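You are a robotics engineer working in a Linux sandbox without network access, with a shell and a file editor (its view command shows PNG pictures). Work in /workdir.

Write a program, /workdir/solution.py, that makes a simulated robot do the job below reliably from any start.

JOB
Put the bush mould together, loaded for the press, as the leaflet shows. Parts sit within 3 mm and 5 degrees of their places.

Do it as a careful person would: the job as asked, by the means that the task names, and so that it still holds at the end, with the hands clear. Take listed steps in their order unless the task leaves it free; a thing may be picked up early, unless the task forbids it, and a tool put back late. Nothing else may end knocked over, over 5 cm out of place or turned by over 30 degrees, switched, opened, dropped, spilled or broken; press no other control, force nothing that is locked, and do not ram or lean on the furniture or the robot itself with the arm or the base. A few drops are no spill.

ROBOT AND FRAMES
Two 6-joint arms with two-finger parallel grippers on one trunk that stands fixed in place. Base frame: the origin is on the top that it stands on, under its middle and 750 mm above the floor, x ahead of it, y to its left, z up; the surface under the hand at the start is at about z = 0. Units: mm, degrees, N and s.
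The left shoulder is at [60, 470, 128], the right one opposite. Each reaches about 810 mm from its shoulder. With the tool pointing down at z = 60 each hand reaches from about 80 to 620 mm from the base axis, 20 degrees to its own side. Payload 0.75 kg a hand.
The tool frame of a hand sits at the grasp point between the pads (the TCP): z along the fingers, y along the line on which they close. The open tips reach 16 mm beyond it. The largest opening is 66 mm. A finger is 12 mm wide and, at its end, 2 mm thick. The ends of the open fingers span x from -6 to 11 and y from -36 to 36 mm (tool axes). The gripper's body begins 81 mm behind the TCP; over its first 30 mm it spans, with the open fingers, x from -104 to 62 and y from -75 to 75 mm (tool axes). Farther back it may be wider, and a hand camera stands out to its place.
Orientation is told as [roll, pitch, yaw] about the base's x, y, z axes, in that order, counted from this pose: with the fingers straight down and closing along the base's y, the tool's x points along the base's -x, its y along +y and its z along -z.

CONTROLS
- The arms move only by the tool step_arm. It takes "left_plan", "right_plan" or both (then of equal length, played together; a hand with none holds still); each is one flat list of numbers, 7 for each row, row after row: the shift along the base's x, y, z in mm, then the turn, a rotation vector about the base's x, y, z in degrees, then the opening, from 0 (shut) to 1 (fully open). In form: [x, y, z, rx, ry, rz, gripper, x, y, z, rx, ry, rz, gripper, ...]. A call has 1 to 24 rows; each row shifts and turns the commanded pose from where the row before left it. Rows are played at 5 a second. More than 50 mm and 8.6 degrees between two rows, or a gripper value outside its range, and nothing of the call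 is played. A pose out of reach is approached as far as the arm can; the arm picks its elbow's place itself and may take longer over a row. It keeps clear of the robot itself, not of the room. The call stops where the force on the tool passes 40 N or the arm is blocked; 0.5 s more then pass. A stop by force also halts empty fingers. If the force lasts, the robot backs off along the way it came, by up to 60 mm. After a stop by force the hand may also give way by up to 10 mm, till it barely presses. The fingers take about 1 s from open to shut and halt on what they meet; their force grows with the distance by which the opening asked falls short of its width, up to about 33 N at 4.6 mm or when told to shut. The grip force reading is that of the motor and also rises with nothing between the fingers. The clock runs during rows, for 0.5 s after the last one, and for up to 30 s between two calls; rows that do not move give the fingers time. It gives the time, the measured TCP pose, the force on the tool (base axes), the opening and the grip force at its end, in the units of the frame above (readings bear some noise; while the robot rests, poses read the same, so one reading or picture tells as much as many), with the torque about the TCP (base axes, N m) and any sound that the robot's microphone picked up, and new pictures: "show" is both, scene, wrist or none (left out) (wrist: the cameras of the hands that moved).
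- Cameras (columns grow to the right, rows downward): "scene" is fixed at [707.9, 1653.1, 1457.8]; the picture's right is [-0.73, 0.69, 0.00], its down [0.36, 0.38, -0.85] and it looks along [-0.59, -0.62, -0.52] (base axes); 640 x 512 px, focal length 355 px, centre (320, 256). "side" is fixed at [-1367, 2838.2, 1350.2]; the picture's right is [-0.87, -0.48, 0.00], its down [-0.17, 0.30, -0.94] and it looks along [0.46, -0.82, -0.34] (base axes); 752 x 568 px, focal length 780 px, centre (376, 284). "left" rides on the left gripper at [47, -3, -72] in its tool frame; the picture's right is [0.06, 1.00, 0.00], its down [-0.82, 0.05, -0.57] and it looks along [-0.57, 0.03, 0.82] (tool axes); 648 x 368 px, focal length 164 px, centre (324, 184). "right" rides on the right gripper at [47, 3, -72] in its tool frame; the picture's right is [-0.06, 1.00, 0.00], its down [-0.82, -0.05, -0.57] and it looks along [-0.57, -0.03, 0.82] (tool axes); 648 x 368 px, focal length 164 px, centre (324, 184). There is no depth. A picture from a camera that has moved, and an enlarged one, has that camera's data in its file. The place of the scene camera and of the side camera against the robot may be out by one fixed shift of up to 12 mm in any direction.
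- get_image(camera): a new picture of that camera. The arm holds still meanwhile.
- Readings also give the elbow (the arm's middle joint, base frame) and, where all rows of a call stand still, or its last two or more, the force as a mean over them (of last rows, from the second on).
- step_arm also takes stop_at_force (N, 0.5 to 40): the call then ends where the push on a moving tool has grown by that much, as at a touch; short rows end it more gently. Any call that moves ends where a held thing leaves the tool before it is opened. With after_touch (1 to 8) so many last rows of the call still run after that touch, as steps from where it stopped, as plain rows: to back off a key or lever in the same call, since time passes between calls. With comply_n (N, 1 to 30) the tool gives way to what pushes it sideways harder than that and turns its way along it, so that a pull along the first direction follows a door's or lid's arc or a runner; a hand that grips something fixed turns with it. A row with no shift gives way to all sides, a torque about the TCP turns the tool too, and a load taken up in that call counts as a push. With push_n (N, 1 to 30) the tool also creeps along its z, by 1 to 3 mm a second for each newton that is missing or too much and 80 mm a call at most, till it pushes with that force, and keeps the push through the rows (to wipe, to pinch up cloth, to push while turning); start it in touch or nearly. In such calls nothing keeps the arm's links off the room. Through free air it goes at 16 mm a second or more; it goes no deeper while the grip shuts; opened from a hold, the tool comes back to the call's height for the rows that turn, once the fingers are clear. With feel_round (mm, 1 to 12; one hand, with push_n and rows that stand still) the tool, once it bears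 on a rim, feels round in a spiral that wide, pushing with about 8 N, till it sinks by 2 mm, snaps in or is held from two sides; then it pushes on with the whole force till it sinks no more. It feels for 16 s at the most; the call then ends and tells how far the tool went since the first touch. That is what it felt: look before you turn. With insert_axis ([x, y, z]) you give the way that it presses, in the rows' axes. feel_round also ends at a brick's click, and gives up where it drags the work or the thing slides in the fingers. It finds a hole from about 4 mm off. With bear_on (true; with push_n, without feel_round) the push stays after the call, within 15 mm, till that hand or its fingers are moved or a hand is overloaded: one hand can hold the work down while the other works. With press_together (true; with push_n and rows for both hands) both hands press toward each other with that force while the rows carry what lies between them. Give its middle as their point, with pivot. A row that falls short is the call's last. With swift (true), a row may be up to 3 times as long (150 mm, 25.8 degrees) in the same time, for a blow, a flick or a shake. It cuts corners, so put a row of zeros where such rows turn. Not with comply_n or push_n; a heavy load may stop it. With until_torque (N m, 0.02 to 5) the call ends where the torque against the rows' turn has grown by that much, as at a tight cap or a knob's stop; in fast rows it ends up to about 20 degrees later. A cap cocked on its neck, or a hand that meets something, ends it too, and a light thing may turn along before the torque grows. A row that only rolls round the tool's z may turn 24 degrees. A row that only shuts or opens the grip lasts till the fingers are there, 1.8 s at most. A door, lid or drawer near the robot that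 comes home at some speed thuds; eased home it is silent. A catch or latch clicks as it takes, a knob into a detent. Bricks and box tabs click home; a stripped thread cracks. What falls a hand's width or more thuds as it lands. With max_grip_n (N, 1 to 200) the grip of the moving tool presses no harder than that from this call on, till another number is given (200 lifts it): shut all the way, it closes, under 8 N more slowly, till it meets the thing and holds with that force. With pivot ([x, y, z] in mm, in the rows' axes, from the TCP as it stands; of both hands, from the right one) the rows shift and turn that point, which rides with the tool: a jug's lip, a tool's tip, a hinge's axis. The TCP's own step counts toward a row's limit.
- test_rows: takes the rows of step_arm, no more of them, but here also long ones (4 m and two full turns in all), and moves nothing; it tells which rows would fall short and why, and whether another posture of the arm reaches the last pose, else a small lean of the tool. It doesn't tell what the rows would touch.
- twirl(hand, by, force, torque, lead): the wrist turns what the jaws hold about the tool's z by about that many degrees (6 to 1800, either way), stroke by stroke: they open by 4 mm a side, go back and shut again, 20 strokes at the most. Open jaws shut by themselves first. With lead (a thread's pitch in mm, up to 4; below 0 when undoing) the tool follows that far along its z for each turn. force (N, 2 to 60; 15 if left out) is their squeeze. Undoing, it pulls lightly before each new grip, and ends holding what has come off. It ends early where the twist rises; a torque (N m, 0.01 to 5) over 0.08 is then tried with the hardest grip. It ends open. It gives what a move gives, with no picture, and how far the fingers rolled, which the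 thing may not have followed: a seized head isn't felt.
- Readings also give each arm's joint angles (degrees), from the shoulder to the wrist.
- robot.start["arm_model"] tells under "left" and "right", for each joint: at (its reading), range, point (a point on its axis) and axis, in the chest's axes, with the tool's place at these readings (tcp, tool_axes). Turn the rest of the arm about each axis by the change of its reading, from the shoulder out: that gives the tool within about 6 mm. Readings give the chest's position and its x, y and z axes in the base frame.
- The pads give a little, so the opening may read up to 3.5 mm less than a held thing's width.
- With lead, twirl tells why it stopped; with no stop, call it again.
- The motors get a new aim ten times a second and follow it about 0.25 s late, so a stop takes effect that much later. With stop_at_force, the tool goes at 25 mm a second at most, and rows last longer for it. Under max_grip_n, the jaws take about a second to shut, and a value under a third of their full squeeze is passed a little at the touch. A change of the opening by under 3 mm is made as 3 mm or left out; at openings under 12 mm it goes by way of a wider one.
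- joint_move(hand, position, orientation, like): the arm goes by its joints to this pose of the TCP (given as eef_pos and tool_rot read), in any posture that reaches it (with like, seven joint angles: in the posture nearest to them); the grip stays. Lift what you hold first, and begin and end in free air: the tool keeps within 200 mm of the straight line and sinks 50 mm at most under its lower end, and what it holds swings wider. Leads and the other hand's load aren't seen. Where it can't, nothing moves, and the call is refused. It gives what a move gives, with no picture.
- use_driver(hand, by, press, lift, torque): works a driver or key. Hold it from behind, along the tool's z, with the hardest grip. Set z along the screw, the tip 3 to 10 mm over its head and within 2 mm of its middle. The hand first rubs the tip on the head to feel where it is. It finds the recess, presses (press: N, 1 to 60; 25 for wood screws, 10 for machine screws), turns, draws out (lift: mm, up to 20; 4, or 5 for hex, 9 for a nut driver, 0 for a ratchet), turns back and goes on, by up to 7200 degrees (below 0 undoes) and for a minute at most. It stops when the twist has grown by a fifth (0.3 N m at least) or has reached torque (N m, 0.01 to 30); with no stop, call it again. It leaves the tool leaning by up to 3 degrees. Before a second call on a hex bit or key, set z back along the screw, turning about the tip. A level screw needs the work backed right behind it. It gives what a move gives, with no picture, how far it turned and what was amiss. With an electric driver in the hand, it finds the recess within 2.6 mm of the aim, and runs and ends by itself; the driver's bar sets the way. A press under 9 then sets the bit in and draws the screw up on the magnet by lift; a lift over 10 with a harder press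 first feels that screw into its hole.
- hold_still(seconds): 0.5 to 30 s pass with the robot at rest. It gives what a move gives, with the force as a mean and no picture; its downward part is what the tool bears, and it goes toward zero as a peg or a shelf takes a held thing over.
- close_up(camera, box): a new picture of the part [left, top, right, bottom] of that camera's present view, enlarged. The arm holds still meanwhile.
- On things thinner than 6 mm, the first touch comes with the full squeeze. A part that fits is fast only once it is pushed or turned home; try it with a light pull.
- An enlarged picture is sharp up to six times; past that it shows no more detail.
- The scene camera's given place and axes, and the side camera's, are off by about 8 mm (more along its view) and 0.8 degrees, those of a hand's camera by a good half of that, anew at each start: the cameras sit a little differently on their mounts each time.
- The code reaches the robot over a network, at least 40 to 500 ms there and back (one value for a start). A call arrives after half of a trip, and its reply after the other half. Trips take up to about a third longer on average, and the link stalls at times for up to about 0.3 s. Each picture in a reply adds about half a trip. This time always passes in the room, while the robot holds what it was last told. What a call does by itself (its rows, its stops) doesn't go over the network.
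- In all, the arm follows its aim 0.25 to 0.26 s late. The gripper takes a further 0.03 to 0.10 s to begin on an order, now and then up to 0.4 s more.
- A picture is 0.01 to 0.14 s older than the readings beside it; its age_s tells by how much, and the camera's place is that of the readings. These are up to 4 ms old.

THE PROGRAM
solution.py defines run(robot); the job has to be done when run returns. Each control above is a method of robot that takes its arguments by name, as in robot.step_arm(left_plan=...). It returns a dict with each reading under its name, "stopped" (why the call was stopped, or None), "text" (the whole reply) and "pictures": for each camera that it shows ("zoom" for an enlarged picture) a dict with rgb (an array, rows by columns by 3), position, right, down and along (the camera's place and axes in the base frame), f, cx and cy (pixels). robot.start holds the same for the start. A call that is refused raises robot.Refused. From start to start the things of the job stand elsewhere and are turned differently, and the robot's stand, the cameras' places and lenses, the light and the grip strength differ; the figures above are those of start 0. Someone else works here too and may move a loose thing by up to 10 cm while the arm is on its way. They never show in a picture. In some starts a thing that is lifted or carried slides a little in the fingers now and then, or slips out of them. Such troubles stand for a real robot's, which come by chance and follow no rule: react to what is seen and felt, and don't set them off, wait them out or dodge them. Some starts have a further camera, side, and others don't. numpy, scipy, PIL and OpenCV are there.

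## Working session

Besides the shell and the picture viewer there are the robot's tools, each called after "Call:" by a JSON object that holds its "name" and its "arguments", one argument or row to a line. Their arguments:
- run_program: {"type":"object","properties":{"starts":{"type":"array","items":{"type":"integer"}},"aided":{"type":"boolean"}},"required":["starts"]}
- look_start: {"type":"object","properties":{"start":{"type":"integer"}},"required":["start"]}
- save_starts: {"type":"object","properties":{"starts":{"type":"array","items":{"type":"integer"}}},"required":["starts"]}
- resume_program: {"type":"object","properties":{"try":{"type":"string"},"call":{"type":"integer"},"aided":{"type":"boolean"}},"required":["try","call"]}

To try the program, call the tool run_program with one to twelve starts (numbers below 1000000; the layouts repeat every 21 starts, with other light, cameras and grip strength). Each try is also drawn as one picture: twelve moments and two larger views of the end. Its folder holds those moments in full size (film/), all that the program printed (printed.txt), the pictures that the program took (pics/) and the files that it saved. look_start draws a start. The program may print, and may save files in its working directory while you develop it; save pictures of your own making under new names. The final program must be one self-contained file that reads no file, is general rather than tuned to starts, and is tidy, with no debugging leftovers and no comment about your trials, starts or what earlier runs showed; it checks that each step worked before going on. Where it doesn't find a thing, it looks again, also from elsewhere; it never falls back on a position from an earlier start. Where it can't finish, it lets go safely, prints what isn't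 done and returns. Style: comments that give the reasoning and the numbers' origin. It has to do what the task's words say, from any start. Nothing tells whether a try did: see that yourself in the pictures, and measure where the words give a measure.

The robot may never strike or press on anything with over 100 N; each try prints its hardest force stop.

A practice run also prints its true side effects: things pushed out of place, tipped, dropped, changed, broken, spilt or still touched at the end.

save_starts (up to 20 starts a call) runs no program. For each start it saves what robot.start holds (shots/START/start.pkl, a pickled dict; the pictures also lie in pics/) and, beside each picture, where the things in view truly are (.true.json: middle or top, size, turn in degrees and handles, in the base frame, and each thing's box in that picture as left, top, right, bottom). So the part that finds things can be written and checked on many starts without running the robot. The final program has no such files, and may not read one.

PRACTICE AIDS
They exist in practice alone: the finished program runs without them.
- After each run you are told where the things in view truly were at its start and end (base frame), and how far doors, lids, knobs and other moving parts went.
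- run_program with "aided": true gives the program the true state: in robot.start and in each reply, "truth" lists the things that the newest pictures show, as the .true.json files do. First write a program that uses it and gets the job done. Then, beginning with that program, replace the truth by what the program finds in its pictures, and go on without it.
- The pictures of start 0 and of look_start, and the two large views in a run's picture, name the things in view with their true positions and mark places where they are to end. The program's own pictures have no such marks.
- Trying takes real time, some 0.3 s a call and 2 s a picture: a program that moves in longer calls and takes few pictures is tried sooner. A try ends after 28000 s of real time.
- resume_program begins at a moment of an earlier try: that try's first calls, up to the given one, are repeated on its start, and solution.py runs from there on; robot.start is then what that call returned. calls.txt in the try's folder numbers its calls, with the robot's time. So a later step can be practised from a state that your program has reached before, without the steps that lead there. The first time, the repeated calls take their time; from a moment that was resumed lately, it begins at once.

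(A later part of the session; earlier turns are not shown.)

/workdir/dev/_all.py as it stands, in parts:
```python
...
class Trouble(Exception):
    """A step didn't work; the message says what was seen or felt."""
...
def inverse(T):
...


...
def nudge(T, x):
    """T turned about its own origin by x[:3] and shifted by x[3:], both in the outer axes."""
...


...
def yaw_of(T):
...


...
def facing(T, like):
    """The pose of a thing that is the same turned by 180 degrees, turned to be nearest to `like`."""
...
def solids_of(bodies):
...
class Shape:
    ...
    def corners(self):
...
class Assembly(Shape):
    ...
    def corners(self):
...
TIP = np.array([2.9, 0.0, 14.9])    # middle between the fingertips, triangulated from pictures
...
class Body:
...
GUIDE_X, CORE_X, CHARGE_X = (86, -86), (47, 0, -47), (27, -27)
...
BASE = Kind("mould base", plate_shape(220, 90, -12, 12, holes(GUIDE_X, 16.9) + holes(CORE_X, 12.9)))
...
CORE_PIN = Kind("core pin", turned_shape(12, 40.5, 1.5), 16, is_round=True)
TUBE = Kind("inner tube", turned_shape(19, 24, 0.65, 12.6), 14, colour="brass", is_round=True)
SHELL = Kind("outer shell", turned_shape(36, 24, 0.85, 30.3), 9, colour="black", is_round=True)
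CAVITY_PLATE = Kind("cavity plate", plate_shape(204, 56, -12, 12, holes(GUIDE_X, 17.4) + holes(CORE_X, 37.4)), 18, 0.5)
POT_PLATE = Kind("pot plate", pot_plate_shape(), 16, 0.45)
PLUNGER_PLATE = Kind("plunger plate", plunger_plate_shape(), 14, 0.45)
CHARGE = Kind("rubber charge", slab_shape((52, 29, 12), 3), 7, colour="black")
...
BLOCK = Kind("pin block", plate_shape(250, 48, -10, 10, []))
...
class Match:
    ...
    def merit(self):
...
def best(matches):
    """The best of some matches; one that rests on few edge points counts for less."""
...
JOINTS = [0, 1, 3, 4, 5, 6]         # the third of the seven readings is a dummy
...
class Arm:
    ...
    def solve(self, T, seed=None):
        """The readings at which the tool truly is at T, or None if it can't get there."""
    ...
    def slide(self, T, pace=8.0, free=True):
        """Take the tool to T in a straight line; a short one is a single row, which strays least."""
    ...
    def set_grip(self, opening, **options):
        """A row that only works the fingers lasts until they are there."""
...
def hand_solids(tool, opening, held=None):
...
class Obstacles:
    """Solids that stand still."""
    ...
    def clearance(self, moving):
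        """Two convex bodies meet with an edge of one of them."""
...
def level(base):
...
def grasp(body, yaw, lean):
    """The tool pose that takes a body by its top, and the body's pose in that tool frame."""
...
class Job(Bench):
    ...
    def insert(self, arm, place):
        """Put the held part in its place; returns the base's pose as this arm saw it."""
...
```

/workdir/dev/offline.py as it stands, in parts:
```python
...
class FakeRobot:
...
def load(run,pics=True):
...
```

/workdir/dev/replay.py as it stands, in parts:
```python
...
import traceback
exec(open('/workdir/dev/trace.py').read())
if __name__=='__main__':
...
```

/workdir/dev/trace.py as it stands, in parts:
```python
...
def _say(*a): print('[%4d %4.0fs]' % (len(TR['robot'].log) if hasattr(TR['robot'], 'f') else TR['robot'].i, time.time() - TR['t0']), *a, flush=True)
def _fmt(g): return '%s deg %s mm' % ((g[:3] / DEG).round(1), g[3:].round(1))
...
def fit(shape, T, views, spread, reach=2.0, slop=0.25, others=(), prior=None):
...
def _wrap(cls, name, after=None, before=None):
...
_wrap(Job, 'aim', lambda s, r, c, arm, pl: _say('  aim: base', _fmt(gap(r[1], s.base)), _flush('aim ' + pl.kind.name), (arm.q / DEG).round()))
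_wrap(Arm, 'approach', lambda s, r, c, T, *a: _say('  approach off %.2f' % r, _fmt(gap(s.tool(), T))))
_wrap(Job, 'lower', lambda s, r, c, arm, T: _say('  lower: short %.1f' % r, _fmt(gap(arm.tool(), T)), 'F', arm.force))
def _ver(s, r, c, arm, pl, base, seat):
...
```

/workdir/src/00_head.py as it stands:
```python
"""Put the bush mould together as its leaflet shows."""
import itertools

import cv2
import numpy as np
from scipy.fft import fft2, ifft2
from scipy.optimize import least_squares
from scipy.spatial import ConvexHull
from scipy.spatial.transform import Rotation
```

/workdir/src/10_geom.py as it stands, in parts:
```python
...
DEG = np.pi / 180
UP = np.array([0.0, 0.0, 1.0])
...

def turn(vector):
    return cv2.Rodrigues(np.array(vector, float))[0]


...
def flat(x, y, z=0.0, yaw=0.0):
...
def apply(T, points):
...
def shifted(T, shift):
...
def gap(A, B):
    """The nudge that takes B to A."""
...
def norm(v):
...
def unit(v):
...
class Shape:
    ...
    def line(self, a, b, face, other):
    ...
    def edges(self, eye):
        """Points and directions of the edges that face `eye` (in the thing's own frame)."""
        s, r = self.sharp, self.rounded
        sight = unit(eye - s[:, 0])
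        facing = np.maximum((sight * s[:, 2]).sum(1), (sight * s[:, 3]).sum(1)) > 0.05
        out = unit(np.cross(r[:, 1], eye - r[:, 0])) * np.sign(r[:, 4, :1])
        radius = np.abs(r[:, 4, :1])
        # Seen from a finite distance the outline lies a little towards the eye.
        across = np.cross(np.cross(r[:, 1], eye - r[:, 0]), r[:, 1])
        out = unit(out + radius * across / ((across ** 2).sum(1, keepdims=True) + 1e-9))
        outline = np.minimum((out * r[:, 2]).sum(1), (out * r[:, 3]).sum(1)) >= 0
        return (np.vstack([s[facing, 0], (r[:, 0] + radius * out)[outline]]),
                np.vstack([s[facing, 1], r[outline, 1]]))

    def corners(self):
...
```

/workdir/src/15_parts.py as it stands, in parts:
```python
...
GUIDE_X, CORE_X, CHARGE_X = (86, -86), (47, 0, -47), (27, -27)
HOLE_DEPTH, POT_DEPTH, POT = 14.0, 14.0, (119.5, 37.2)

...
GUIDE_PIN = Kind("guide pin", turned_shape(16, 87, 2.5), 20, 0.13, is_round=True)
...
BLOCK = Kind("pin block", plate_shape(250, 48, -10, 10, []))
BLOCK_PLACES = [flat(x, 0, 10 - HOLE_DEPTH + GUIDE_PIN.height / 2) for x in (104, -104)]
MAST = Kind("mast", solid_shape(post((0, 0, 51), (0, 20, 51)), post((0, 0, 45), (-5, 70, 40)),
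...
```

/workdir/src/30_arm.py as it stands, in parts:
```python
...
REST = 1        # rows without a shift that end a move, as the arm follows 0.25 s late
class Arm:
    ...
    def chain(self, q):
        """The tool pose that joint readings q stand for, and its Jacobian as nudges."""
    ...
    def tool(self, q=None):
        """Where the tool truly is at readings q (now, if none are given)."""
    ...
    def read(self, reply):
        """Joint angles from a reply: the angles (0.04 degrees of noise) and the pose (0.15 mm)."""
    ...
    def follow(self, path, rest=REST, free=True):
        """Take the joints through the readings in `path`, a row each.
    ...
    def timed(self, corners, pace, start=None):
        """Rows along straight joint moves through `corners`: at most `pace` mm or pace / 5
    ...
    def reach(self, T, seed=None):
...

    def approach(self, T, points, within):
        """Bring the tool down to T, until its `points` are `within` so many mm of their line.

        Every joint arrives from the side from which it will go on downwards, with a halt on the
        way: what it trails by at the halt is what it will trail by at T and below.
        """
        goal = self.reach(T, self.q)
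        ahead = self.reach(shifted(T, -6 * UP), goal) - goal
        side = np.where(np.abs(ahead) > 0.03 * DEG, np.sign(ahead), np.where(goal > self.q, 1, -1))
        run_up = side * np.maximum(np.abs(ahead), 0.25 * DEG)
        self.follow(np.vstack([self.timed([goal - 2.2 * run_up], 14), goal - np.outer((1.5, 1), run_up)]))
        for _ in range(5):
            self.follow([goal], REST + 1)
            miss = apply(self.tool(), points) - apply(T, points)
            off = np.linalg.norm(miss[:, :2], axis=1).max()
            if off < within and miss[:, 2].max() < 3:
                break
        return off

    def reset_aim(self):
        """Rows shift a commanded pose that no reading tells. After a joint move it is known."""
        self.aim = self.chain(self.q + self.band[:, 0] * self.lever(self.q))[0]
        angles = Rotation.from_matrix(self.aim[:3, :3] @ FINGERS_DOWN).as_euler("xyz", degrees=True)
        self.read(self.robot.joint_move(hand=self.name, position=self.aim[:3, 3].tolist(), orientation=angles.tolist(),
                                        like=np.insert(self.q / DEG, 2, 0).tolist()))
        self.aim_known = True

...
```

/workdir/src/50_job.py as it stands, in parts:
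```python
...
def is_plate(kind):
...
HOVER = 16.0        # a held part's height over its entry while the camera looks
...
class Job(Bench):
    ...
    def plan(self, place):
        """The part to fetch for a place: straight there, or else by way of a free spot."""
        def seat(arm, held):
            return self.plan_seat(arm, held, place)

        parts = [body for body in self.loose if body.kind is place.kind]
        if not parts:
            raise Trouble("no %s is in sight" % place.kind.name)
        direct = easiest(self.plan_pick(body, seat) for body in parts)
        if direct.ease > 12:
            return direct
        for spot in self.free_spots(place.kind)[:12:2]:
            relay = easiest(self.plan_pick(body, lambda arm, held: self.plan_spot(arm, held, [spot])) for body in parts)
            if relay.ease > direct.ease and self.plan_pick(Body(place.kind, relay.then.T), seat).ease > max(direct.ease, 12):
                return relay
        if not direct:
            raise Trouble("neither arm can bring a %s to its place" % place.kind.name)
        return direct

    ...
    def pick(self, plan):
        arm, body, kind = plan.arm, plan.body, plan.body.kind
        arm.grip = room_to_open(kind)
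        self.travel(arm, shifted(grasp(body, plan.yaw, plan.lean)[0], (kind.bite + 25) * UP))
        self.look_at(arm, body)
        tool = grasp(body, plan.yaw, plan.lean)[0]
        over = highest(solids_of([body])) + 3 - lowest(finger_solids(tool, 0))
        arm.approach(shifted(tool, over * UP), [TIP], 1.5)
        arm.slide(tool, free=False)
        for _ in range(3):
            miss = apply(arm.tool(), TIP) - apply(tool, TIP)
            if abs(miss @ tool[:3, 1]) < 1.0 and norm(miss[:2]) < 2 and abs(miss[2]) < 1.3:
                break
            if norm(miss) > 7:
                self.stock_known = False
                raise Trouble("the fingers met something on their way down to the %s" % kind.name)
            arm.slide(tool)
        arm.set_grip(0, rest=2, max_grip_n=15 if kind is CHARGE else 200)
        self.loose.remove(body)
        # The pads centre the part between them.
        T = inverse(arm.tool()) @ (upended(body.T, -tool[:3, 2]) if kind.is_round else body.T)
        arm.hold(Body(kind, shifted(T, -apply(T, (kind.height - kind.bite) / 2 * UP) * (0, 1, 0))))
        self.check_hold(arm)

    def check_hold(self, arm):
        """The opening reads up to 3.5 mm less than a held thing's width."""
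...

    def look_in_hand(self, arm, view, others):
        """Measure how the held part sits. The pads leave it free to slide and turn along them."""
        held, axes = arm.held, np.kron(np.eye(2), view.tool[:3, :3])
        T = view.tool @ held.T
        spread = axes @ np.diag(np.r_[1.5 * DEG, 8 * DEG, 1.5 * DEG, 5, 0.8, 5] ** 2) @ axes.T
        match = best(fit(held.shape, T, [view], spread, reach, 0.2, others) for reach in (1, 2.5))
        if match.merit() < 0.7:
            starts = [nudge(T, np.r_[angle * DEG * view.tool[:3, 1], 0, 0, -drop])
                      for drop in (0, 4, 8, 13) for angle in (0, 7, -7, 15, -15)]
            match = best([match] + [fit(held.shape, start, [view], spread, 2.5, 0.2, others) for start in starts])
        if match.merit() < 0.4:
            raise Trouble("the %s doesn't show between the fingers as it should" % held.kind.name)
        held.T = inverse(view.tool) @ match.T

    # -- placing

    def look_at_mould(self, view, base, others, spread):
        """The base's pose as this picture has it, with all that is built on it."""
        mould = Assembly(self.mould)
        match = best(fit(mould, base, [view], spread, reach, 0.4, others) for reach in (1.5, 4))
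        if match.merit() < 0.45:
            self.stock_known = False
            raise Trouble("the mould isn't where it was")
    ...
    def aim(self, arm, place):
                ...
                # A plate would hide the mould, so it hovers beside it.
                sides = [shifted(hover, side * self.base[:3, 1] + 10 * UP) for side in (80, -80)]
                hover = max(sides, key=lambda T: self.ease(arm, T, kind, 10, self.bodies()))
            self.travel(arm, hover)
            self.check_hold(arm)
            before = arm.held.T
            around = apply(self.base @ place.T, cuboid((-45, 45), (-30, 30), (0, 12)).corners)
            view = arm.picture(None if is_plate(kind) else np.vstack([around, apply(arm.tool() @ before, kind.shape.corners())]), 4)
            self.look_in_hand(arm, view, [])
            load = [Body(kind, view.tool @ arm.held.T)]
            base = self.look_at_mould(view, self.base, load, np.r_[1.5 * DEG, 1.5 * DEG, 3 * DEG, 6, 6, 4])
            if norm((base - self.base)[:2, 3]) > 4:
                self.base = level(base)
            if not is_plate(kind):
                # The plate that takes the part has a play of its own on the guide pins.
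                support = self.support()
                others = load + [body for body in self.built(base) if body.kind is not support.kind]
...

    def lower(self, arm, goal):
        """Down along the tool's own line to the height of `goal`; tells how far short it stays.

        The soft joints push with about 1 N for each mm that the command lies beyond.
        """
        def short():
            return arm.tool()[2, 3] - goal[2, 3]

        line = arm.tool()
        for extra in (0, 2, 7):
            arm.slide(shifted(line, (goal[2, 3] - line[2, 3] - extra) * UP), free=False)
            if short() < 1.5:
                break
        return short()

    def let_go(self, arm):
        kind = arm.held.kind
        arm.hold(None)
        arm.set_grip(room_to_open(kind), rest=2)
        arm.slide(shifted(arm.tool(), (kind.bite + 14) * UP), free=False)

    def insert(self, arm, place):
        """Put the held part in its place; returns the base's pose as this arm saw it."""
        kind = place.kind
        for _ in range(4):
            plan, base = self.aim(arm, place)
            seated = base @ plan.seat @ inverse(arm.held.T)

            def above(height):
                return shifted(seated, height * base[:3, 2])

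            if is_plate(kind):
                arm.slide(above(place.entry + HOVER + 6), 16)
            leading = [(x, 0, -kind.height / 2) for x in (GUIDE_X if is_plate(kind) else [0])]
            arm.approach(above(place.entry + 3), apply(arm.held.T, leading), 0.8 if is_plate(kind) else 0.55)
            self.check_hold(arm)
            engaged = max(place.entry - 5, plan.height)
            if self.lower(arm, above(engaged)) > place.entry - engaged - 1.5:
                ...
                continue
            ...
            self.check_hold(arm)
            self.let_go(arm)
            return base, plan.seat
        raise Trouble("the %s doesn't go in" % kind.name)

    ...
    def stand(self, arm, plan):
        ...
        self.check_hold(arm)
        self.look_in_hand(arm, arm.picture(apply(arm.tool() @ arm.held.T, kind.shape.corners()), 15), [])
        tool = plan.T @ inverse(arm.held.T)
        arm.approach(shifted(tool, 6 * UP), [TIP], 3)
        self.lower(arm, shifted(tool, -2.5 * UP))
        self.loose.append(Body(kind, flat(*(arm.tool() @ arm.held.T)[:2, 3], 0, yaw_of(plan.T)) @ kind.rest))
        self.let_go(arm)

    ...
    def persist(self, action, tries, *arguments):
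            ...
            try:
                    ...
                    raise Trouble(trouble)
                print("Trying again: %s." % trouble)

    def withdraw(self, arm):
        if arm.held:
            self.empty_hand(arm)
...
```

View /workdir/start0/pics/000_scene.png

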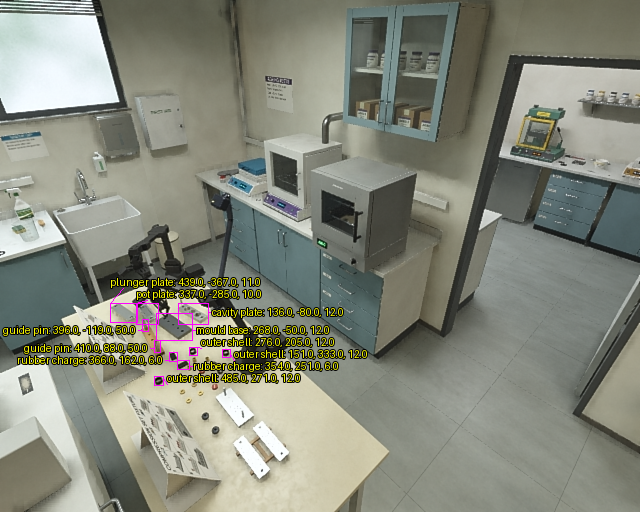

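```bash
cd /workdir && tail -n +91 runs/011_start0/printed.txt | cut -c1-220 | head -70; ls runs/011_start0/ann | tr '\n' ' '; python3 tools/mont.py /tmp/v.png 3 runs/011_start0/ann/0{21,22,23,24,25,26,27,28,29}*
```

```text
[ 258  459s]   look [-0.1  0.4 -0. ] deg [0.6 0.2 0. ] mm #24 merits 0.72/154
[ 260  461s]   approach off 0.32 [-0.   0.1  0.3] deg [-0.3 -0.1 -1.4] mm
[ 264  465s]   picked: opening 10.6 off [ 0.1 -0.  -0. ] deg [ 0.3 -0.  -0.9] mm
[ 267  478s]   in hand [ 0.1 -0.4 -0. ] deg [-0.1 -0.1 -0.2] mm
[ 267  479s]   aim: base [-0.2 -0.2  0.1] deg [ 0.3 -0.5 -0.1] mm #25 merits 0.55/106 0.76/81 0.74/76 [ 66.  24.  87. -11.  75. 147.]
[ 271  485s]   approach off 0.53 [ 0.  -0.1 -0.2] deg [0.4 0.2 0.4] mm
[ 272  486s]   lower: short -0.5 [-0.  -0.2 -0.4] deg [-0.3 -0.  -0.5] mm F [0.8 1.8 2.4]
[ 273  488s]   lower: short 0.2 [ 0.1 -0.3 -0.5] deg [-0.4 -0.2  0.2] mm F [1.6 2.  2.1]
[ 276  491s]   ! verify the core pin sits 2.5 mm and 0.6 degrees off its place #26 merits 0.76/158 0.63/112
Trying again: the core pin sits 2.5 mm and 0.6 degrees off its place.
[ 276  492s] PLAN core pin 47.0 right from [272. -95.] ease 20.0/20.5 lean 10 
[ 278  496s]   look [0.  0.1 0.2] deg [ 0.3 -0.3  0.2] mm #27 merits 0.73/112
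[ 280  498s]   approach off 0.87 [-0.2 -0.2 -0.2] deg [0.8 0.2 0.1] mm
[ 282  500s]   picked: opening 10.6 off [ 0.1 -0.3  0.1] deg [-0.8 -0.  -1.7] mm
[ 284  506s]   in hand [ 0.2 -0.5 -0. ] deg [-0.2 -0.2  0.1] mm
[ 284  506s]   aim: base [-0.2 -0.2  0.1] deg [ 0.2 -0.4 -0.1] mm #28 merits 0.60/100 0.75/76 0.74/72 [ 65.  24.  87. -10.  74. 146.]
[ 288  511s]   approach off 0.46 [-0.  -0.2  0.4] deg [-0.2 -0.4  0.2] mm
[ 291  515s]   lower: short -6.2 [-0.  -0.2  0.3] deg [-0.2  0.2 -6.2] mm F [1.  1.3 2. ]
[ 292  517s]   lower: short -0.0 [-0.1 -0.2  0.4] deg [-0.1  0.5 -0. ] mm F [0.2 1.4 3.1]
[ 295  520s]   ! verify the core pin sits 2.8 mm and 0.4 degrees off its place #29 merits 0.77/158 0.65/111
Trying again: the core pin sits 2.8 mm and 0.4 degrees off its place.
[ 295  521s] PLAN core pin 47.0 right from [272. -95.] ease 20.0/20.5 lean 10 
[ 297  524s]   look [ 0.  -0.2 -0.3] deg [ 0.4 -0.3  0. ] mm #30 merits 0.72/110
[ 299  526s]   approach off 0.31 [0.1 0.  0. ] deg [-0.2 -0.2 -0.7] mm
[ 301  528s]   picked: opening 10.6 off [ 0.2 -0.1 -0. ] deg [-0.  -0.  -0.5] mm
[ 303  533s]   in hand [-0.2 -0.4  0. ] deg [-0.2 -0.  -0.1] mm
[ 303  533s]   aim: base [-0.1 -0.2  0.1] deg [ 0.3 -0.5 -0.1] mm #31 merits 0.58/103 0.76/84 0.75/78 [ 66.  23.  88. -11.  74. 147.]
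[ 306  538s]   approach off 0.39 [ 0.   0.2 -0. ] deg [0.5 0.2 0.2] mm
[ 309  542s]   lower: short -6.3 [-0.2  0.2 -0.2] deg [ 0.3  0.8 -6.3] mm F [ 0.  -1.   2.7]
[ 310  543s]   lower: short 0.9 [-0.3  0.2 -0.2] deg [0.4 0.6 0.9] mm F [ 0.6 -1.1  3.4]
[ 313  546s]   ! verify the core pin sits 2.5 mm and 0.7 degrees off its place #32 merits 0.77/160 0.65/112
Trying again: the core pin sits 2.5 mm and 0.7 degrees off its place.
[ 313  548s] PLAN core pin 47.0 right from [272. -95.] ease 20.0/20.5 lean 10 
[ 315  551s]   look [ 0.  -0.8 -0.2] deg [ 0.9 -0.6 -0.7] mm #33 merits 0.69/110
[ 317  553s]   approach off 1.47 [ 0.1  0.2 -0.1] deg [-1.4 -0.2 -0.3] mm
[ 320  556s]   picked: opening 10.6 off [-0.1  0.   0.1] deg [0.  0.  0.9] mm
[ 322  561s]   in hand [-0.3  0.1  0.1] deg [ 0.1 -0.1 -0.7] mm
[ 322  561s]   aim: base [-0.1 -0.3  0. ] deg [ 0.5 -0.4 -0.1] mm #34 merits 0.57/106 0.76/82 0.75/77 [ 65.  24.  86. -11.  75. 147.]
[ 324  564s]   approach off 0.20 [0.  0.  0.1] deg [0.2 0.  0.3] mm
[ 325  566s]   lower: short 0.3 [ 0.2  0.  -0. ] deg [ 0.2 -0.2  0.3] mm F [-0.1  1.3  2.6]
[ 326  567s]   lower: short 1.4 [ 0.3  0.  -0.2] deg [-0.1 -0.3  1.4] mm F [1.1 1.1 1.6]
[ 329  570s]   ! verify the core pin sits 2.4 mm and 0.4 degrees off its place #35 merits 0.76/159 0.65/112
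Trying again: the core pin sits 2.4 mm and 0.4 degrees off its place.
[ 329  571s] PLAN core pin 47.0 right from [272. -95.] ease 20.0/20.5 lean 10 
[ 331  574s]   look [ 0.  -0.1 -0.1] deg [ 0.3 -0.3 -0.2] mm #36 merits 0.73/112
[ 333  576s]   approach off 0.53 [ 0.3 -0.1 -0.2] deg [0.5 0.  0.4] mm
[ 335  579s]   picked: opening 10.6 off [ 0.2 -0.2 -0. ] deg [-0.6 -0.  -0.1] mm
[ 337  584s]   in hand [-0.6 -0.4  0.1] deg [-0.1  0.   0.1] mm
[ 337  584s]   aim: base [-0.1 -0.2  0. ] deg [ 0.2 -0.5 -0. ] mm #37 merits 0.60/104 0.75/80 0.74/75 [ 65.  24.  87. -10.  75. 147.]
[ 342  591s]   approach off 0.50 [ 0.1  0.  -0.1] deg [0.5 0.1 0. ] mm
[ 343  592s]   lower: short -0.5 [-0.1 -0.  -0.2] deg [ 0.5 -0.  -0.5] mm F [-0.6  0.4  2.1]
[ 344  594s]   lower: short 0.5 [ 0.1 -0.1 -0.2] deg [ 0.4 -0.3  0.5] mm F [-0.2  1.1  2.3]
[ 347  597s]   ! verify the core pin sits 2.8 mm and 0.7 degrees off its place #38 merits 0.77/157 0.63/110
Trying again: the core pin sits 2.8 mm and 0.7 degrees off its place.
[ 347  598s] PLAN core pin 47.0 right from [272. -95.] ease 19.8/20.5 lean 10 
[ 349  601s]   look [-0.  -0.1 -0.4] deg [ 0.2 -0.3 -0.1] mm #39 merits 0.70/110
[ 351  604s]   approach off 0.76 [-0.1 -0.4 -0. ] deg [ 0.5  0.4 -0.5] mm
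[ 353  607s]   picked: opening 10.6 off [-0.3 -0.  -0.2] deg [-0.1  0.1 -2.2] mm
[ 355  612s]   in hand [-1.  -3.8  0.2] deg [-2.4  0.3  1.7] mm
[ 355  612s]   aim: base [-0.1 -0.1  0.1] deg [ 0.3 -0.4 -0.1] mm #40 merits 0.49/95 0.76/82 0.73/78 [ 65.  24.  86. -10.  75. 146.]
[ 357  616s]   approach off 0.25 [-0.   0.  -0.2] deg [ 0.1  0.3 -1. ] mm
[ 360  621s]   lower: short 3.3 [ 0.8 -0.5 -0.2] deg [-0.1  2.7  3.3] mm F [-1.2 -1.  19.6]
[ 363  626s]   lower: short 8.4 [ 2.7 -1.2 -0.1] deg [0.4 6.8 8.4] mm F [-3.9 -2.4 21.8]
[ 366  630s]   ! verify the core pin doesn't show in its place #41 merits 0.74/154 0.27/129
Trying again: the core pin doesn't show in its place.
[ 391  680s] stock: missing [] [265.6 -49.9] [('pin block', [401, -17, 10]), ('leaflet', [503, -40, 2]), ('leaflet', [501, 676, 0]), ('cavity plate', [133, -79, 12]), ('pot plate', [332, -285, 10]), ('plunger plate', [43
[ 391  683s] PLAN core pin 47.0 right from [ 255. -226.] ease 16.5/13.1 lean -12 
[ 394  702s]   look [-0.2  0.2 -0. ] deg [ 0.3  1.2 -0.4] mm #42 merits 0.64/150
[ 396  705s]   approach off 1.07 [ 0.2 -0.3  0.3] deg [-0.3  1.  -0.1] mm
[ 400  709s]   picked: opening 10.6 off [-0.   0.1 -0.4] deg [ 0.9  0.  -1.1] mm
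000_look_guide_pin.jpg 001_aim_guide_pin.jpg 002_verify_guide_pin.jpg 003_look_guide_pin.jpg 004_aim_guide_pin.jpg 005_verify_FAIL.jpg 006_look_guide_pin.jpg 007_aim_guide_pin.jpg 008_verify_FAIL.jpg 009_look_guide_pin.jpg 010_aim_guide_pin.jpg 011_verify_FAIL.jpg 012_look_guide_pin.jpg 013_aim_guide_pin.jpg 014_verify_FAIL.jpg 015_look_guide_pin.jpg 016_aim_guide_pin.jpg 017_verify_FAIL.jpg 018_look_guide_pin.jpg 019_aim_guide_pin.jpg 020_verify_guide_pin.jpg 021_look_core_pin.jpg 022_aim_FAIL.jpg 023_stand.jpg 024_look_core_pin.jpg 025_aim_core_pin.jpg 026_verify_FAIL.jpg 027_look_core_pin.jpg 028_aim_core_pin.jpg 029_verify_FAIL.jpg 030_look_core_pin.jpg 031_aim_core_pin.jpg 032_verify_FAIL.jpg 033_look_core_pin.jpg 034_aim_core_pin.jpg 035_verify_FAIL.jpg 036_look_core_pin.jpg 037_aim_core_pin.jpg 038_verify_FAIL.jpg 039_look_core_pin.jpg 040_aim_core_pin.jpg 041_verify_FAIL.jpg 042_look_core_pin.jpg 043_aim_core_pin.jpg 044_verify_FAIL.jpg 
```

View /tmp/v.png

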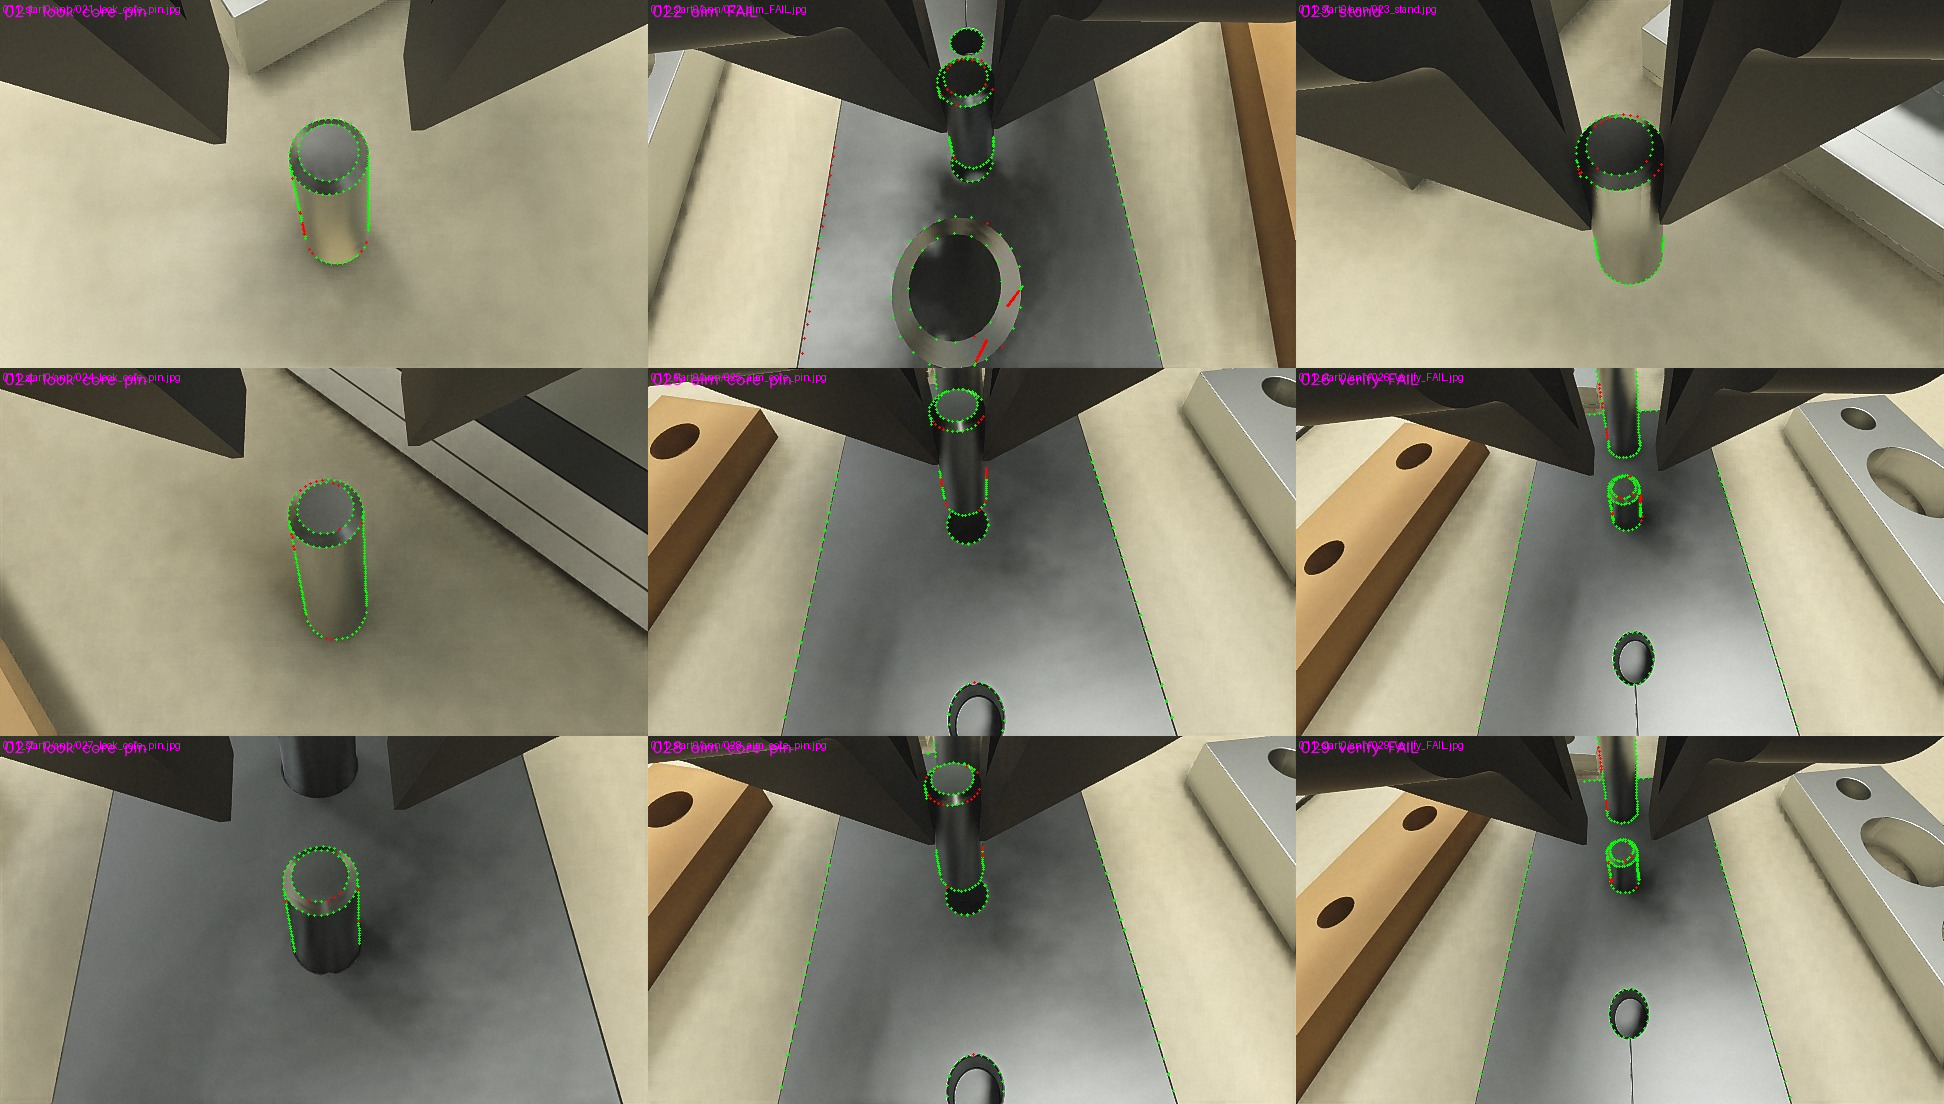

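```bash
cd /workdir && python3 - <<'EOF'
import re
def sub(path, old, new):
    s=open(path).read()
    assert s.count(old)==1, (path, s.count(old), old)
    open(path,'w').write(s.replace(old,new))

sub('src/00_head.py','import least_squares','import least_squares, lsq_linear')
sub('src/15_parts.py','HOLE_DEPTH, POT_DEPTH, POT = 14.0, 14.0, (119.5, 37.2)','HOLE_DEPTH, POT_DEPTH, POT = 16.5, 14.0, (119.5, 37.2)')
sub('src/15_parts.py','BLOCK_PLACES = [flat(x, 0, 10 - HOLE_DEPTH + GUIDE_PIN.height / 2) for x in (104, -104)]',
    'BLOCK_PLACES = [flat(x, 0, -4 + GUIDE_PIN.height / 2) for x in (104, -104)]')
sub('src/10_geom.py','''        return (np.vstack([s[facing, 0], (r[:, 0] + radius * out)[outline]]),
                np.vstack([s[facing, 1], r[outline, 1]]))
''','''        points = np.vstack([s[facing, 0], (r[:, 0] + radius * out)[outline]])
        along = np.vstack([s[facing, 1], r[outline, 1]])
        # An edge within 11 degrees of the line of sight shrinks to a few pixels and tells nothing.
        broadside = np.abs((unit(eye - points) * along).sum(1)) < 0.98
        return points[broadside], along[broadside]
''')
s=open('src/30_arm.py').read()
a=s.index('    def approach(');b=s.index('    def reset_aim(')
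s=s[:a]+'''    def step(self, T, points, free=True):
        """One short row towards T that puts the tool's `points` on their vertical lines.

        To turn back one of the three large joints, its command has to jump across the friction
        band (10 mm and more at the tool), and it lands a millimetre off. So these only go on,
        and the wrist makes up the rest by leaning the tool some tenths of a degree.
        """
        now, J = self.tool(), self.chain(self.q + self.errors[:6])[1]
        rows, wanted = [J[:3] / (0.7 * DEG)], [gap(T, now)[:3] / (0.7 * DEG)]
        for point in points:
            weights = 1 / np.array([0.15, 0.15, 0.7])
            rows.append(weights[:, None] * (J[3:] + np.cross(J[:3].T, now[:3, :3] @ point).T))
            wanted.append(weights * (apply(T, point) - apply(now, point)))
        going = self.heading * (1, 1, 1, 0, 0, 0)
        bounds = np.where(going > 0, 0, -np.inf), np.where(going < 0, 0, np.inf)
        self.follow([self.q + lsq_linear(np.vstack(rows), np.concatenate(wanted), bounds, "bvls").x], REST + 1, free)

    def off_line(self, T, points):
        """How far the tool's `points` are beside where they would be at T."""
        return np.linalg.norm((apply(self.tool(), points) - apply(T, points))[:, :2], axis=1).max()

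    def approach(self, T, points, within):
        """Bring the tool down to T in steps, until its `points` are `within` so many mm of their line.

        Every joint arrives from the side from which it will go on downwards: what it trails by
        at one step is what it will trail by at the next.
        """
        first = self.reach(shifted(T, 6 * UP), self.q)
        ahead = self.reach(T, first) - first
        side = np.where(np.abs(ahead) > 0.03 * DEG, np.sign(ahead), np.where(first > self.q, 1, -1))
        run_up = side * np.maximum(np.abs(ahead), 0.3 * DEG)
        self.follow(np.vstack([self.timed([first - 1.5 * run_up], 14), first - np.outer((0.9, 0.3), run_up)]))
        for height in (3, 0, 0, 0, 0):
            self.step(shifted(T, height * UP), points)
            if not height and self.off_line(T, points) < within and self.tool()[2, 3] < T[2, 3] + 2:
                break
        if max(self.off_line(T, points), self.tool()[2, 3] - T[2, 3]) > within + 3:
            raise Blocked("the %s hand meets something on its way down" % self.name)

'''+s[b:]
open('src/30_arm.py','w').write(s)
sub('src/10_geom.py','''def turn(vector):''','''class Blocked(Trouble):
    """Things don't stand as they were last seen, so the bench has to be looked over again."""


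def turn(vector):''')
EOF
grep -n "stock_known" src/*.py; python3 - <<'EOF'
import json,glob
for s in (0,5):
    th={}
    for f in glob.glob(f'/workdir/shots/{s}/pics/*.true.json'):
        for t in json.load(open(f))['things']: th[(t['name'],tuple(t['centre']))]=t
    for t in th.values(): print(s,t['name'],t['centre'],t['size'],t['yaw'],t.get('tilt'))
EOF
```

```text
src/50_job.py:79:        self.stock_known = False
src/50_job.py:193:            self.stock_known = False
src/50_job.py:211:                self.stock_known = False
src/50_job.py:227:            self.stock_known = False
src/50_job.py:251:            self.stock_known = False
src/50_job.py:348:            self.stock_known = False
src/50_job.py:381:                self.stock_known = False
src/50_job.py:392:        if not self.stock_known or not any(body.kind is place.kind for body in self.loose):
src/50_job.py:394:            self.stock_known = True
0 mould base [268.0, -50.0, 12.0] [220.0, 90.0, 24.0] -80.0 0
0 guide pin [410.0, 88.0, 50.0] [16.0, 16.0, 87.0] -94.0 0
0 guide pin [396.0, -119.0, 50.0] [16.0, 16.0, 87.0] -94.0 0
0 core pin [470.0, -133.0, 20.0] [12.0, 12.0, 40.0] -92.0 0
0 inner tube [340.0, 299.0, 12.0] [19.0, 19.0, 24.0] -71.0 0
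0 outer shell [485.0, 271.0, 12.0] [36.0, 36.0, 24.0] -179.0 0
0 inner tube [297.0, 267.0, 12.0] [19.0, 19.0, 24.0] -11.0 0
0 outer shell [276.0, 205.0, 12.0] [36.0, 36.0, 24.0] 104.0 0
0 core pin [139.0, -224.0, 20.0] [12.0, 12.0, 40.0] 111.0 0
0 inner tube [245.0, 309.0, 12.0] [19.0, 19.0, 24.0] 106.0 0
0 outer shell [151.0, 333.0, 12.0] [36.0, 36.0, 24.0] 77.0 0
0 cavity plate [136.0, -80.0, 12.0] [204.0, 56.0, 24.0] -77.0 0
0 pot plate [337.0, -285.0, 10.0] [204.0, 56.0, 20.0] -90.0 0
0 rubber charge [354.0, 251.0, 6.0] [52.0, 29.0, 12.0] 177.0 0
0 rubber charge [366.0, 162.0, 6.0] [52.0, 29.0, 12.0] -98.0 0
0 plunger plate [439.0, -367.0, 11.0] [204.0, 56.0, 22.0] 101.0 0
5 mould base [253.0, 15.0, 12.0] [220.0, 90.0, 24.0] -80.0 0
5 guide pin [401.0, 129.0, 50.0] [16.0, 16.0, 87.0] -98.0 0
5 guide pin [374.0, -78.0, 50.0] [16.0, 16.0, 87.0] -98.0 0
5 core pin [138.0, 38.0, 20.0] [12.0, 12.0, 40.0] -85.0 0
5 inner tube [247.0, 179.0, 12.0] [19.0, 19.0, 24.0] -112.0 0
5 outer shell [92.0, 253.0, 12.0] [36.0, 36.0, 24.0] -21.0 0
5 core pin [316.0, 209.0, 20.0] [12.0, 12.0, 40.0] 167.0 0
5 inner tube [294.0, 354.0, 12.0] [19.0, 19.0, 24.0] 122.0 0
5 outer shell [402.0, 247.0, 12.0] [36.0, 36.0, 24.0] -98.0 0
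5 core pin [513.0, -276.0, 20.0] [12.0, 12.0, 40.0] -139.0 0
5 inner tube [272.0, 223.0, 12.0] [19.0, 19.0, 24.0] -98.0 0
5 outer shell [259.0, 285.0, 12.0] [36.0, 36.0, 24.0] 79.0 0
5 cavity plate [98.0, -190.0, 12.0] [204.0, 56.0, 24.0] -107.0 0
5 pot plate [239.0, -270.0, 10.0] [204.0, 56.0, 20.0] -70.0 0
5 rubber charge [37.0, 320.0, 6.0] [52.0, 29.0, 12.0] 173.0 0
5 rubber charge [90.0, 163.0, 6.0] [52.0, 29.0, 12.0] 103.0 0
```

```bash
cd /workdir && sed -i 's/Blocked/Surprise/' src/*.py && python3 - <<'EOF'
import re
p='src/50_job.py'
s=open(p).read()
s=re.sub(r' *self\.stock_known = False\n( *)raise Trouble',r'\1raise Surprise',s)
def sub(old,new):
    global s
    assert s.count(old)==1,(s.count(old),old)
    s=s.replace(old,new)
def between(a,b,new):
    global s
    i=s.index(a);j=s.index(b,i)
    s=s[:i]+new+s[j:]
sub('''                print("Trying again: %s." % trouble)
''','''                print("Trying again: %s." % trouble)
                if isinstance(trouble, Surprise):
                    self.stock_known = False
''')
sub('''        parts = [body for body in self.loose if body.kind is place.kind]
        if not parts:
            raise Trouble("no %s is in sight" % place.kind.name)
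''','''        parts = [body for body in self.loose if body.kind is place.kind]
        if not parts:
            raise Trouble("no %s is in sight" % place.kind.name)
        # One that has missed its place would be in the way of the next.
        parts = [body for body in parts if (np.abs(apply(inverse(self.base), body.T[:3, 3])[:2])
                                            < (BASE.length / 2, BASE.width / 2)).all()] or parts
''')
between('        arm.slide(tool, free=False)\n        for _ in range(3):','        arm.set_grip(0','''        arm.slide(shifted(tool, 2.5 * UP), free=False)
        for _ in range(4):
            miss = apply(arm.tool(), TIP) - apply(tool, TIP)
            if norm(miss) > 8:
                raise Surprise("the fingers met something on their way down to the %s" % kind.name)
            if abs(miss @ tool[:3, 1]) < 0.8 and norm(miss[:2]) < 1.5 and miss[2] < 1.2:
                break
            arm.step(tool, [TIP])
''')
between('    def look_in_hand(','    # -- placing','''    def look_in_hand(self, arm, view):
        """Measure how the held part sits. The pads leave it free to slide and turn along them.

        Unless it has slipped, it is within a degree and a millimetre of where it was taken. Steel
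        over steel shows faintly, so a pose far from there has to fit clearly better.
        """
        held, axes = arm.held, np.kron(np.eye(2), view.tool[:3, :3])
        T = view.tool @ held.T
        firm, loose = (axes @ np.diag(np.r_[np.array(turns) * DEG, shifts] ** 2) @ axes.T for turns, shifts in
                       (((0.7, 0.7, 0.7), (1, 0.5, 1.5)), ((1.5, 8, 1.5), (5, 0.8, 5))))
        match = fit(held.shape, T, [view], firm, 1, 0.2)
        starts = [T] if match.merit() > 0.68 else [
            nudge(T, np.r_[angle * DEG * view.tool[:3, 1], 0, 0, -drop])
            for drop in (0, 3, 6, 9, 13) for angle in (0, 7, -7, 15, -15)]
        slipped = best(fit(held.shape, start, [view], loose, 2.5, 0.2) for start in starts)
        if slipped.merit() > match.merit() + 0.05:
            match = slipped
        if match.merit() < 0.35:
            raise Trouble("the %s doesn't show between the fingers as it should" % held.kind.name)
        held.T = inverse(view.tool) @ match.T

''')
sub('self.look_in_hand(arm, view, [])','self.look_in_hand(arm, view)')
between('    def lower(','    def let_go(','''    def lower(self, arm, goal):
        """Down along the tool's own line to the height of `goal`; tells whether it got there.

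        The soft joints push with about 1.5 N for each mm that the command lies beyond what the
        part meets; a chamfer may need 15 N to draw it in. The push is taken off afterwards.
        """
        line = arm.tool()
        for extra in (0, 2, 7):
            arm.slide(shifted(line, (goal[2, 3] - line[2, 3] - extra) * UP), free=False)
            arrived = arm.tool()[2, 3] < goal[2, 3] + 1.5
            if arrived:
                break
        if extra:
            arm.follow([arm.q], free=False)
        return arrived

''')
between('''            leading = [(x, 0''','''            self.let_go(arm)
            return base''','''            leading = apply(arm.held.T, [(x, 0, -kind.height / 2) for x in (GUIDE_X if is_plate(kind) else [0])])
            arm.approach(above(place.entry + 2.5), leading, 0.8 if is_plate(kind) else 0.5)
            self.check_hold(arm)
            arm.step(above(place.entry - 2), leading, free=False)
            # 7 mm in, a part is past the chamfers (2.5 mm at most) and can't fall out.
            engaged = max(place.entry - 7, plan.height)
            if not self.lower(arm, above(engaged)):
                print("The %s stopped at the mouth of its place." % kind.name)
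                arm.slide(shifted(arm.tool(), HOVER * UP), free=False)
                continue
            if arm.tool()[2, 3] > above(plan.height + 1)[2, 3]:
                self.lower(arm, above(plan.height))
            self.check_hold(arm)
''')
sub('''kind.shape.corners()), 15), [])
        tool = plan.T @ inverse(arm.held.T)
        arm.approach(shifted(tool, 6 * UP), [TIP], 3)
        self.lower(arm, shifted(tool, -2.5 * UP))
''','''kind.shape.corners()), 15))
        tool = plan.T @ inverse(arm.held.T)
        arm.approach(shifted(tool, 3 * UP), [TIP], 3)
        arm.step(shifted(tool, -1.5 * UP), [TIP], free=False)
''')
open(p,'w').write(s)
p='dev/trace.py';s=open(p).read()
sub("""_say('  approach off %.2f' % r, _fmt(gap(s.tool(), T))))""","""None)
_wrap(Arm, 'step', lambda s, r, c, T, P, *a: _say('    step off %.2f' % s.off_line(T, P), _fmt(gap(s.tool(), T)), 'F', s.force))""")
sub("""'  lower: short %.1f' % r""","""'  lower:', r""")
open(p,'w').write(s)
EOF
cat > dev/t7.py <<'EOF'
# planning check on the truth layouts
from offline import *
import json
K={k.name:k for k in(BASE,GUIDE_PIN,CORE_PIN,TUBE,SHELL,CAVITY_PLATE,POT_PLATE,PLUNGER_PLATE,CHARGE)}
def job_of(s):
    start=pickle.load(open(f'/workdir/shots/{s}/start.pkl','rb'));j=Job(FakeRobot(start));th={}
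    for f in glob.glob(f'/workdir/shots/{s}/pics/*.true.json'):
        for t in json.load(open(f))['things']: th[(t['name'],tuple(t['centre']))]=t
    for t in th.values():
        if t['name'] not in K: continue
        T=flat(*t['centre'],t['yaw']*DEG)
        if t['name']=='mould base': j.base=level(facing(T,flat(0,0,0,-np.pi/2)))
        else: j.loose.append(Body(K[t['name']],T))
    g=[b for b in j.loose if b.kind is GUIDE_PIN]
    if len(g)==2:
        m=(g[0].T[:2,3]+g[1].T[:2,3])/2;d=g[0].T[:2,3]-g[1].T[:2,3];j.scenery.append(Body(BLOCK,flat(*m,10,np.arctan2(d[1],d[0]))))
    j.floor=32
    return j
if __name__=='__main__':
  for s in sys.argv[1:]:
    j=job_of(int(s));out=[];t00=time.time()
    if j.base is None: print(s,'no base');continue
    for pl in j.to_do:
        if not any(b.kind is pl.kind for b in j.loose): j.mould.append(Body(pl.kind,pl.T));continue
        for _ in range(3):
            try: p=j.plan(pl)
            except Trouble as e:
                out.append('!! %s %s'%(pl.kind.name,[b.T[:2,3].round().tolist()+[round(yaw_of(b.T)/DEG)] for b in j.loose if b.kind is pl.kind]));j.mould.append(Body(pl.kind,pl.T));break
            j.loose.remove(p.body);direct=hasattr(p.then,'seat')
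            if not direct or p.ease<16: out.append('%s %s %.0f/%.0f lean %d %s %s'%(pl.kind.name,p.arm.name[0],p.ease,p.then.ease,round(p.lean/DEG),p.body.T[:2,3].round(),'' if direct else 'RELAY'))
            if direct: j.mould.append(Body(pl.kind,p.then.seat));break
            j.loose.append(Body(pl.kind,p.then.T))
    print(s,'%.0fs'%(time.time()-t00),j.base[:2,3],' | '.join(out),flush=True)
EOF
cd dev && (python3 t7.py 0 1 2 3 4 5 6 7 8 9 > /tmp/a.txt 2>&1 & python3 t7.py 10 11 12 13 14 15 16 17 18 19 > /tmp/b.txt 2>&1; wait; cat /tmp/a.txt /tmp/b.txt)
```

```text
0 6s [268. -50.] 
1 10s [290. -30.] 
2 8s [297. -41.] 
3 7s [307. -39.] 
4 11s [242.   5.] 
5 5s [253.  15.] !! rubber charge [[37.0, 320.0, 173]]
6 8s [301. -14.] 
7 7s [300.  21.] 
8 5s [297. -31.] 
9 10s [230. -73.] 
10 7s [253.  23.] 
11 8s [230.  26.] 
12 4s [290.  20.] 
13 4s [250.  16.] 
14 7s [240.  20.] 
15 7s [249.   9.] 
16 13s [305. -27.] 
17 7s [272.  -2.] 
18 10s [310.  -5.] 
19 11s [271. -75.] 
```

```bash
cd /workdir/dev && cat > /tmp/x.py <<'EOF'
import sys;sys.path.insert(0,'/workdir/dev')
from t7 import *
j=job_of(5);b=[b for b in j.loose if b.kind is CHARGE and b.T[0,3]<50][0];a=j.arms[0]
print(a.shoulder,a.points,np.array(j.robot.start['arm_model']['left']['range']))
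a.limits=np.array(j.robot.start['arm_model']['left']['range'])[JOINTS].T*DEG
for yaw in(0,np.pi):
  for lean in(0,10,20,30,-12,-24):
    tool,held=grasp(b,yaw,lean*DEG);q=a.solve(tool);h=hand_solids(tool,39)
    print(yaw,lean,None if q is None else q/DEG,[round(Obstacles(solids_of([o])).clearance(h),1) for o in j.own],Obstacles(solids_of(o for o in j.loose if o is not b)).clearance(h))
# nearest parts to the arm axes / mast over all layouts
for s in range(20):
    j=job_of(s)
    o=[]
    for c in [a.shoulder[:2] for a in j.arms]+[np.zeros(2)]:
        b=min(j.loose,key=lambda b:norm(b.T[:2,3]-c));o.append('%s %.0f'%(b.kind.name,norm(b.T[:2,3]-c)))
    print(s,j.arms[0].shoulder.round(),o)
EOF
python3 /tmp/x.py
```

```text
[ 59.89 470.09 128.  ] [[ 59.89 470.09  80.  ]
 [ 59.89 470.09 128.  ]
 [161.47 336.77 383.9 ]
 [278.74 182.84 434.3 ]
 [337.42 105.83 459.5 ]
 [336.32 107.23 354.8 ]] [[-175.  175.]
 [-104.   70.]
 [   0.    0.]
 [   2.  178.]
 [-175.  175.]
 [-105.  126.]
 [-175.  175.]]
0 0 [ 99.77 -23.49 157.18  -0.06  46.3  -87.22] [25.0, np.float64(12.2), 25.0] 25.0
0 10 [  85.98  -22.45  156.9    13.16   48.22 -110.07] [25.0, np.float64(12.2), 25.0] 21.402595061264975
0 20 [  73.57  -18.08  155.78   23.15   52.83 -129.26] [25.0, np.float64(11.9), 25.0] 16.67757771629298
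0 30 [  63.58  -11.26  153.92   29.26   58.52 -143.63] [25.0, np.float64(11.9), 25.0] 10.868515226136864
0 -12 [115.72 -20.59 156.15 -15.09  49.35 -60.96] [25.0, np.float64(12.2), 25.0] 25.0
0 -24 [128.75 -13.58 154.01 -24.88  55.42 -41.17] [25.0, np.float64(15.9), 25.0] 25.0
3.141592653589793 0 [ 97.54 -23.52 157.2    0.07  46.31  90.46] [25.0, np.float64(11.9), 25.0] 25.0
3.141592653589793 10 [111.17 -21.99 156.56 -12.9   48.61 112.96] [25.0, np.float64(12.2), 25.0] 25.0
3.141592653589793 20 [123.14 -17.27 155.11 -22.42  53.42 131.35] [25.0, np.float64(12.2), 25.0] 25.0
3.141592653589793 30 [132.64 -10.32 152.96 -28.18  59.19 144.92] [25.0, np.float64(14.9), 25.0] 25.0
3.141592653589793 -12 [ 81.3  -21.18 156.6   15.46  48.93  63.64] [25.0, np.float64(12.0), 25.0] 20.551719111884594
3.141592653589793 -24 [ 67.71 -14.47 154.83  25.78  54.81  42.85] [25.0, np.float64(12.2), 25.0] 14.474838308374636
0 [ 60. 470. 128.] ['outer shell 164', 'core pin 258', 'cavity plate 158']
1 [ 60. 470. 128.] ['core pin 264', 'cavity plate 267', 'rubber charge 128']
2 [ 60. 470. 128.] ['inner tube 191', 'cavity plate 298', 'outer shell 153']
3 [ 60. 470. 128.] ['core pin 315', 'cavity plate 256', 'core pin 80']
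4 [ 60. 470. 128.] ['inner tube 236', 'cavity plate 235', 'inner tube 83']
5 [ 60. 470. 128.] ['rubber charge 152', 'pot plate 269', 'core pin 143']
6 [ 60. 470. 128.] ['outer shell 323', 'cavity plate 256', 'rubber charge 113']
7 [ 60. 470. 128.] ['rubber charge 285', 'pot plate 309', 'cavity plate 158']
8 [ 60. 470. 128.] ['outer shell 146', 'cavity plate 234', 'core pin 119']
9 [ 60. 470. 128.] ['inner tube 274', 'core pin 262', 'inner tube 86']
10 [ 60. 470. 128.] ['inner tube 193', 'cavity plate 279', 'core pin 72']
11 [ 60. 470. 128.] ['rubber charge 258', 'cavity plate 218', 'pot plate 128']
12 [ 60. 470. 128.] ['outer shell 234', 'cavity plate 298', 'outer shell 171']
13 [ 60. 470. 128.] ['outer shell 157', 'cavity plate 229', 'outer shell 111']
14 [ 60. 470. 128.] ['rubber charge 179', 'cavity plate 275', 'core pin 107']
15 [ 60. 470. 128.] ['outer shell 221', 'cavity plate 253', 'rubber charge 98']
16 [ 60. 470. 128.] ['rubber charge 175', 'cavity plate 250', 'inner tube 80']
17 [ 60. 470. 128.] ['outer shell 163', 'cavity plate 264', 'rubber charge 187']
18 [ 60. 470. 128.] ['outer shell 293', 'cavity plate 199', 'rubber charge 154']
19 [ 60. 470. 128.] ['core pin 258', 'pot plate 233', 'outer shell 132']
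```

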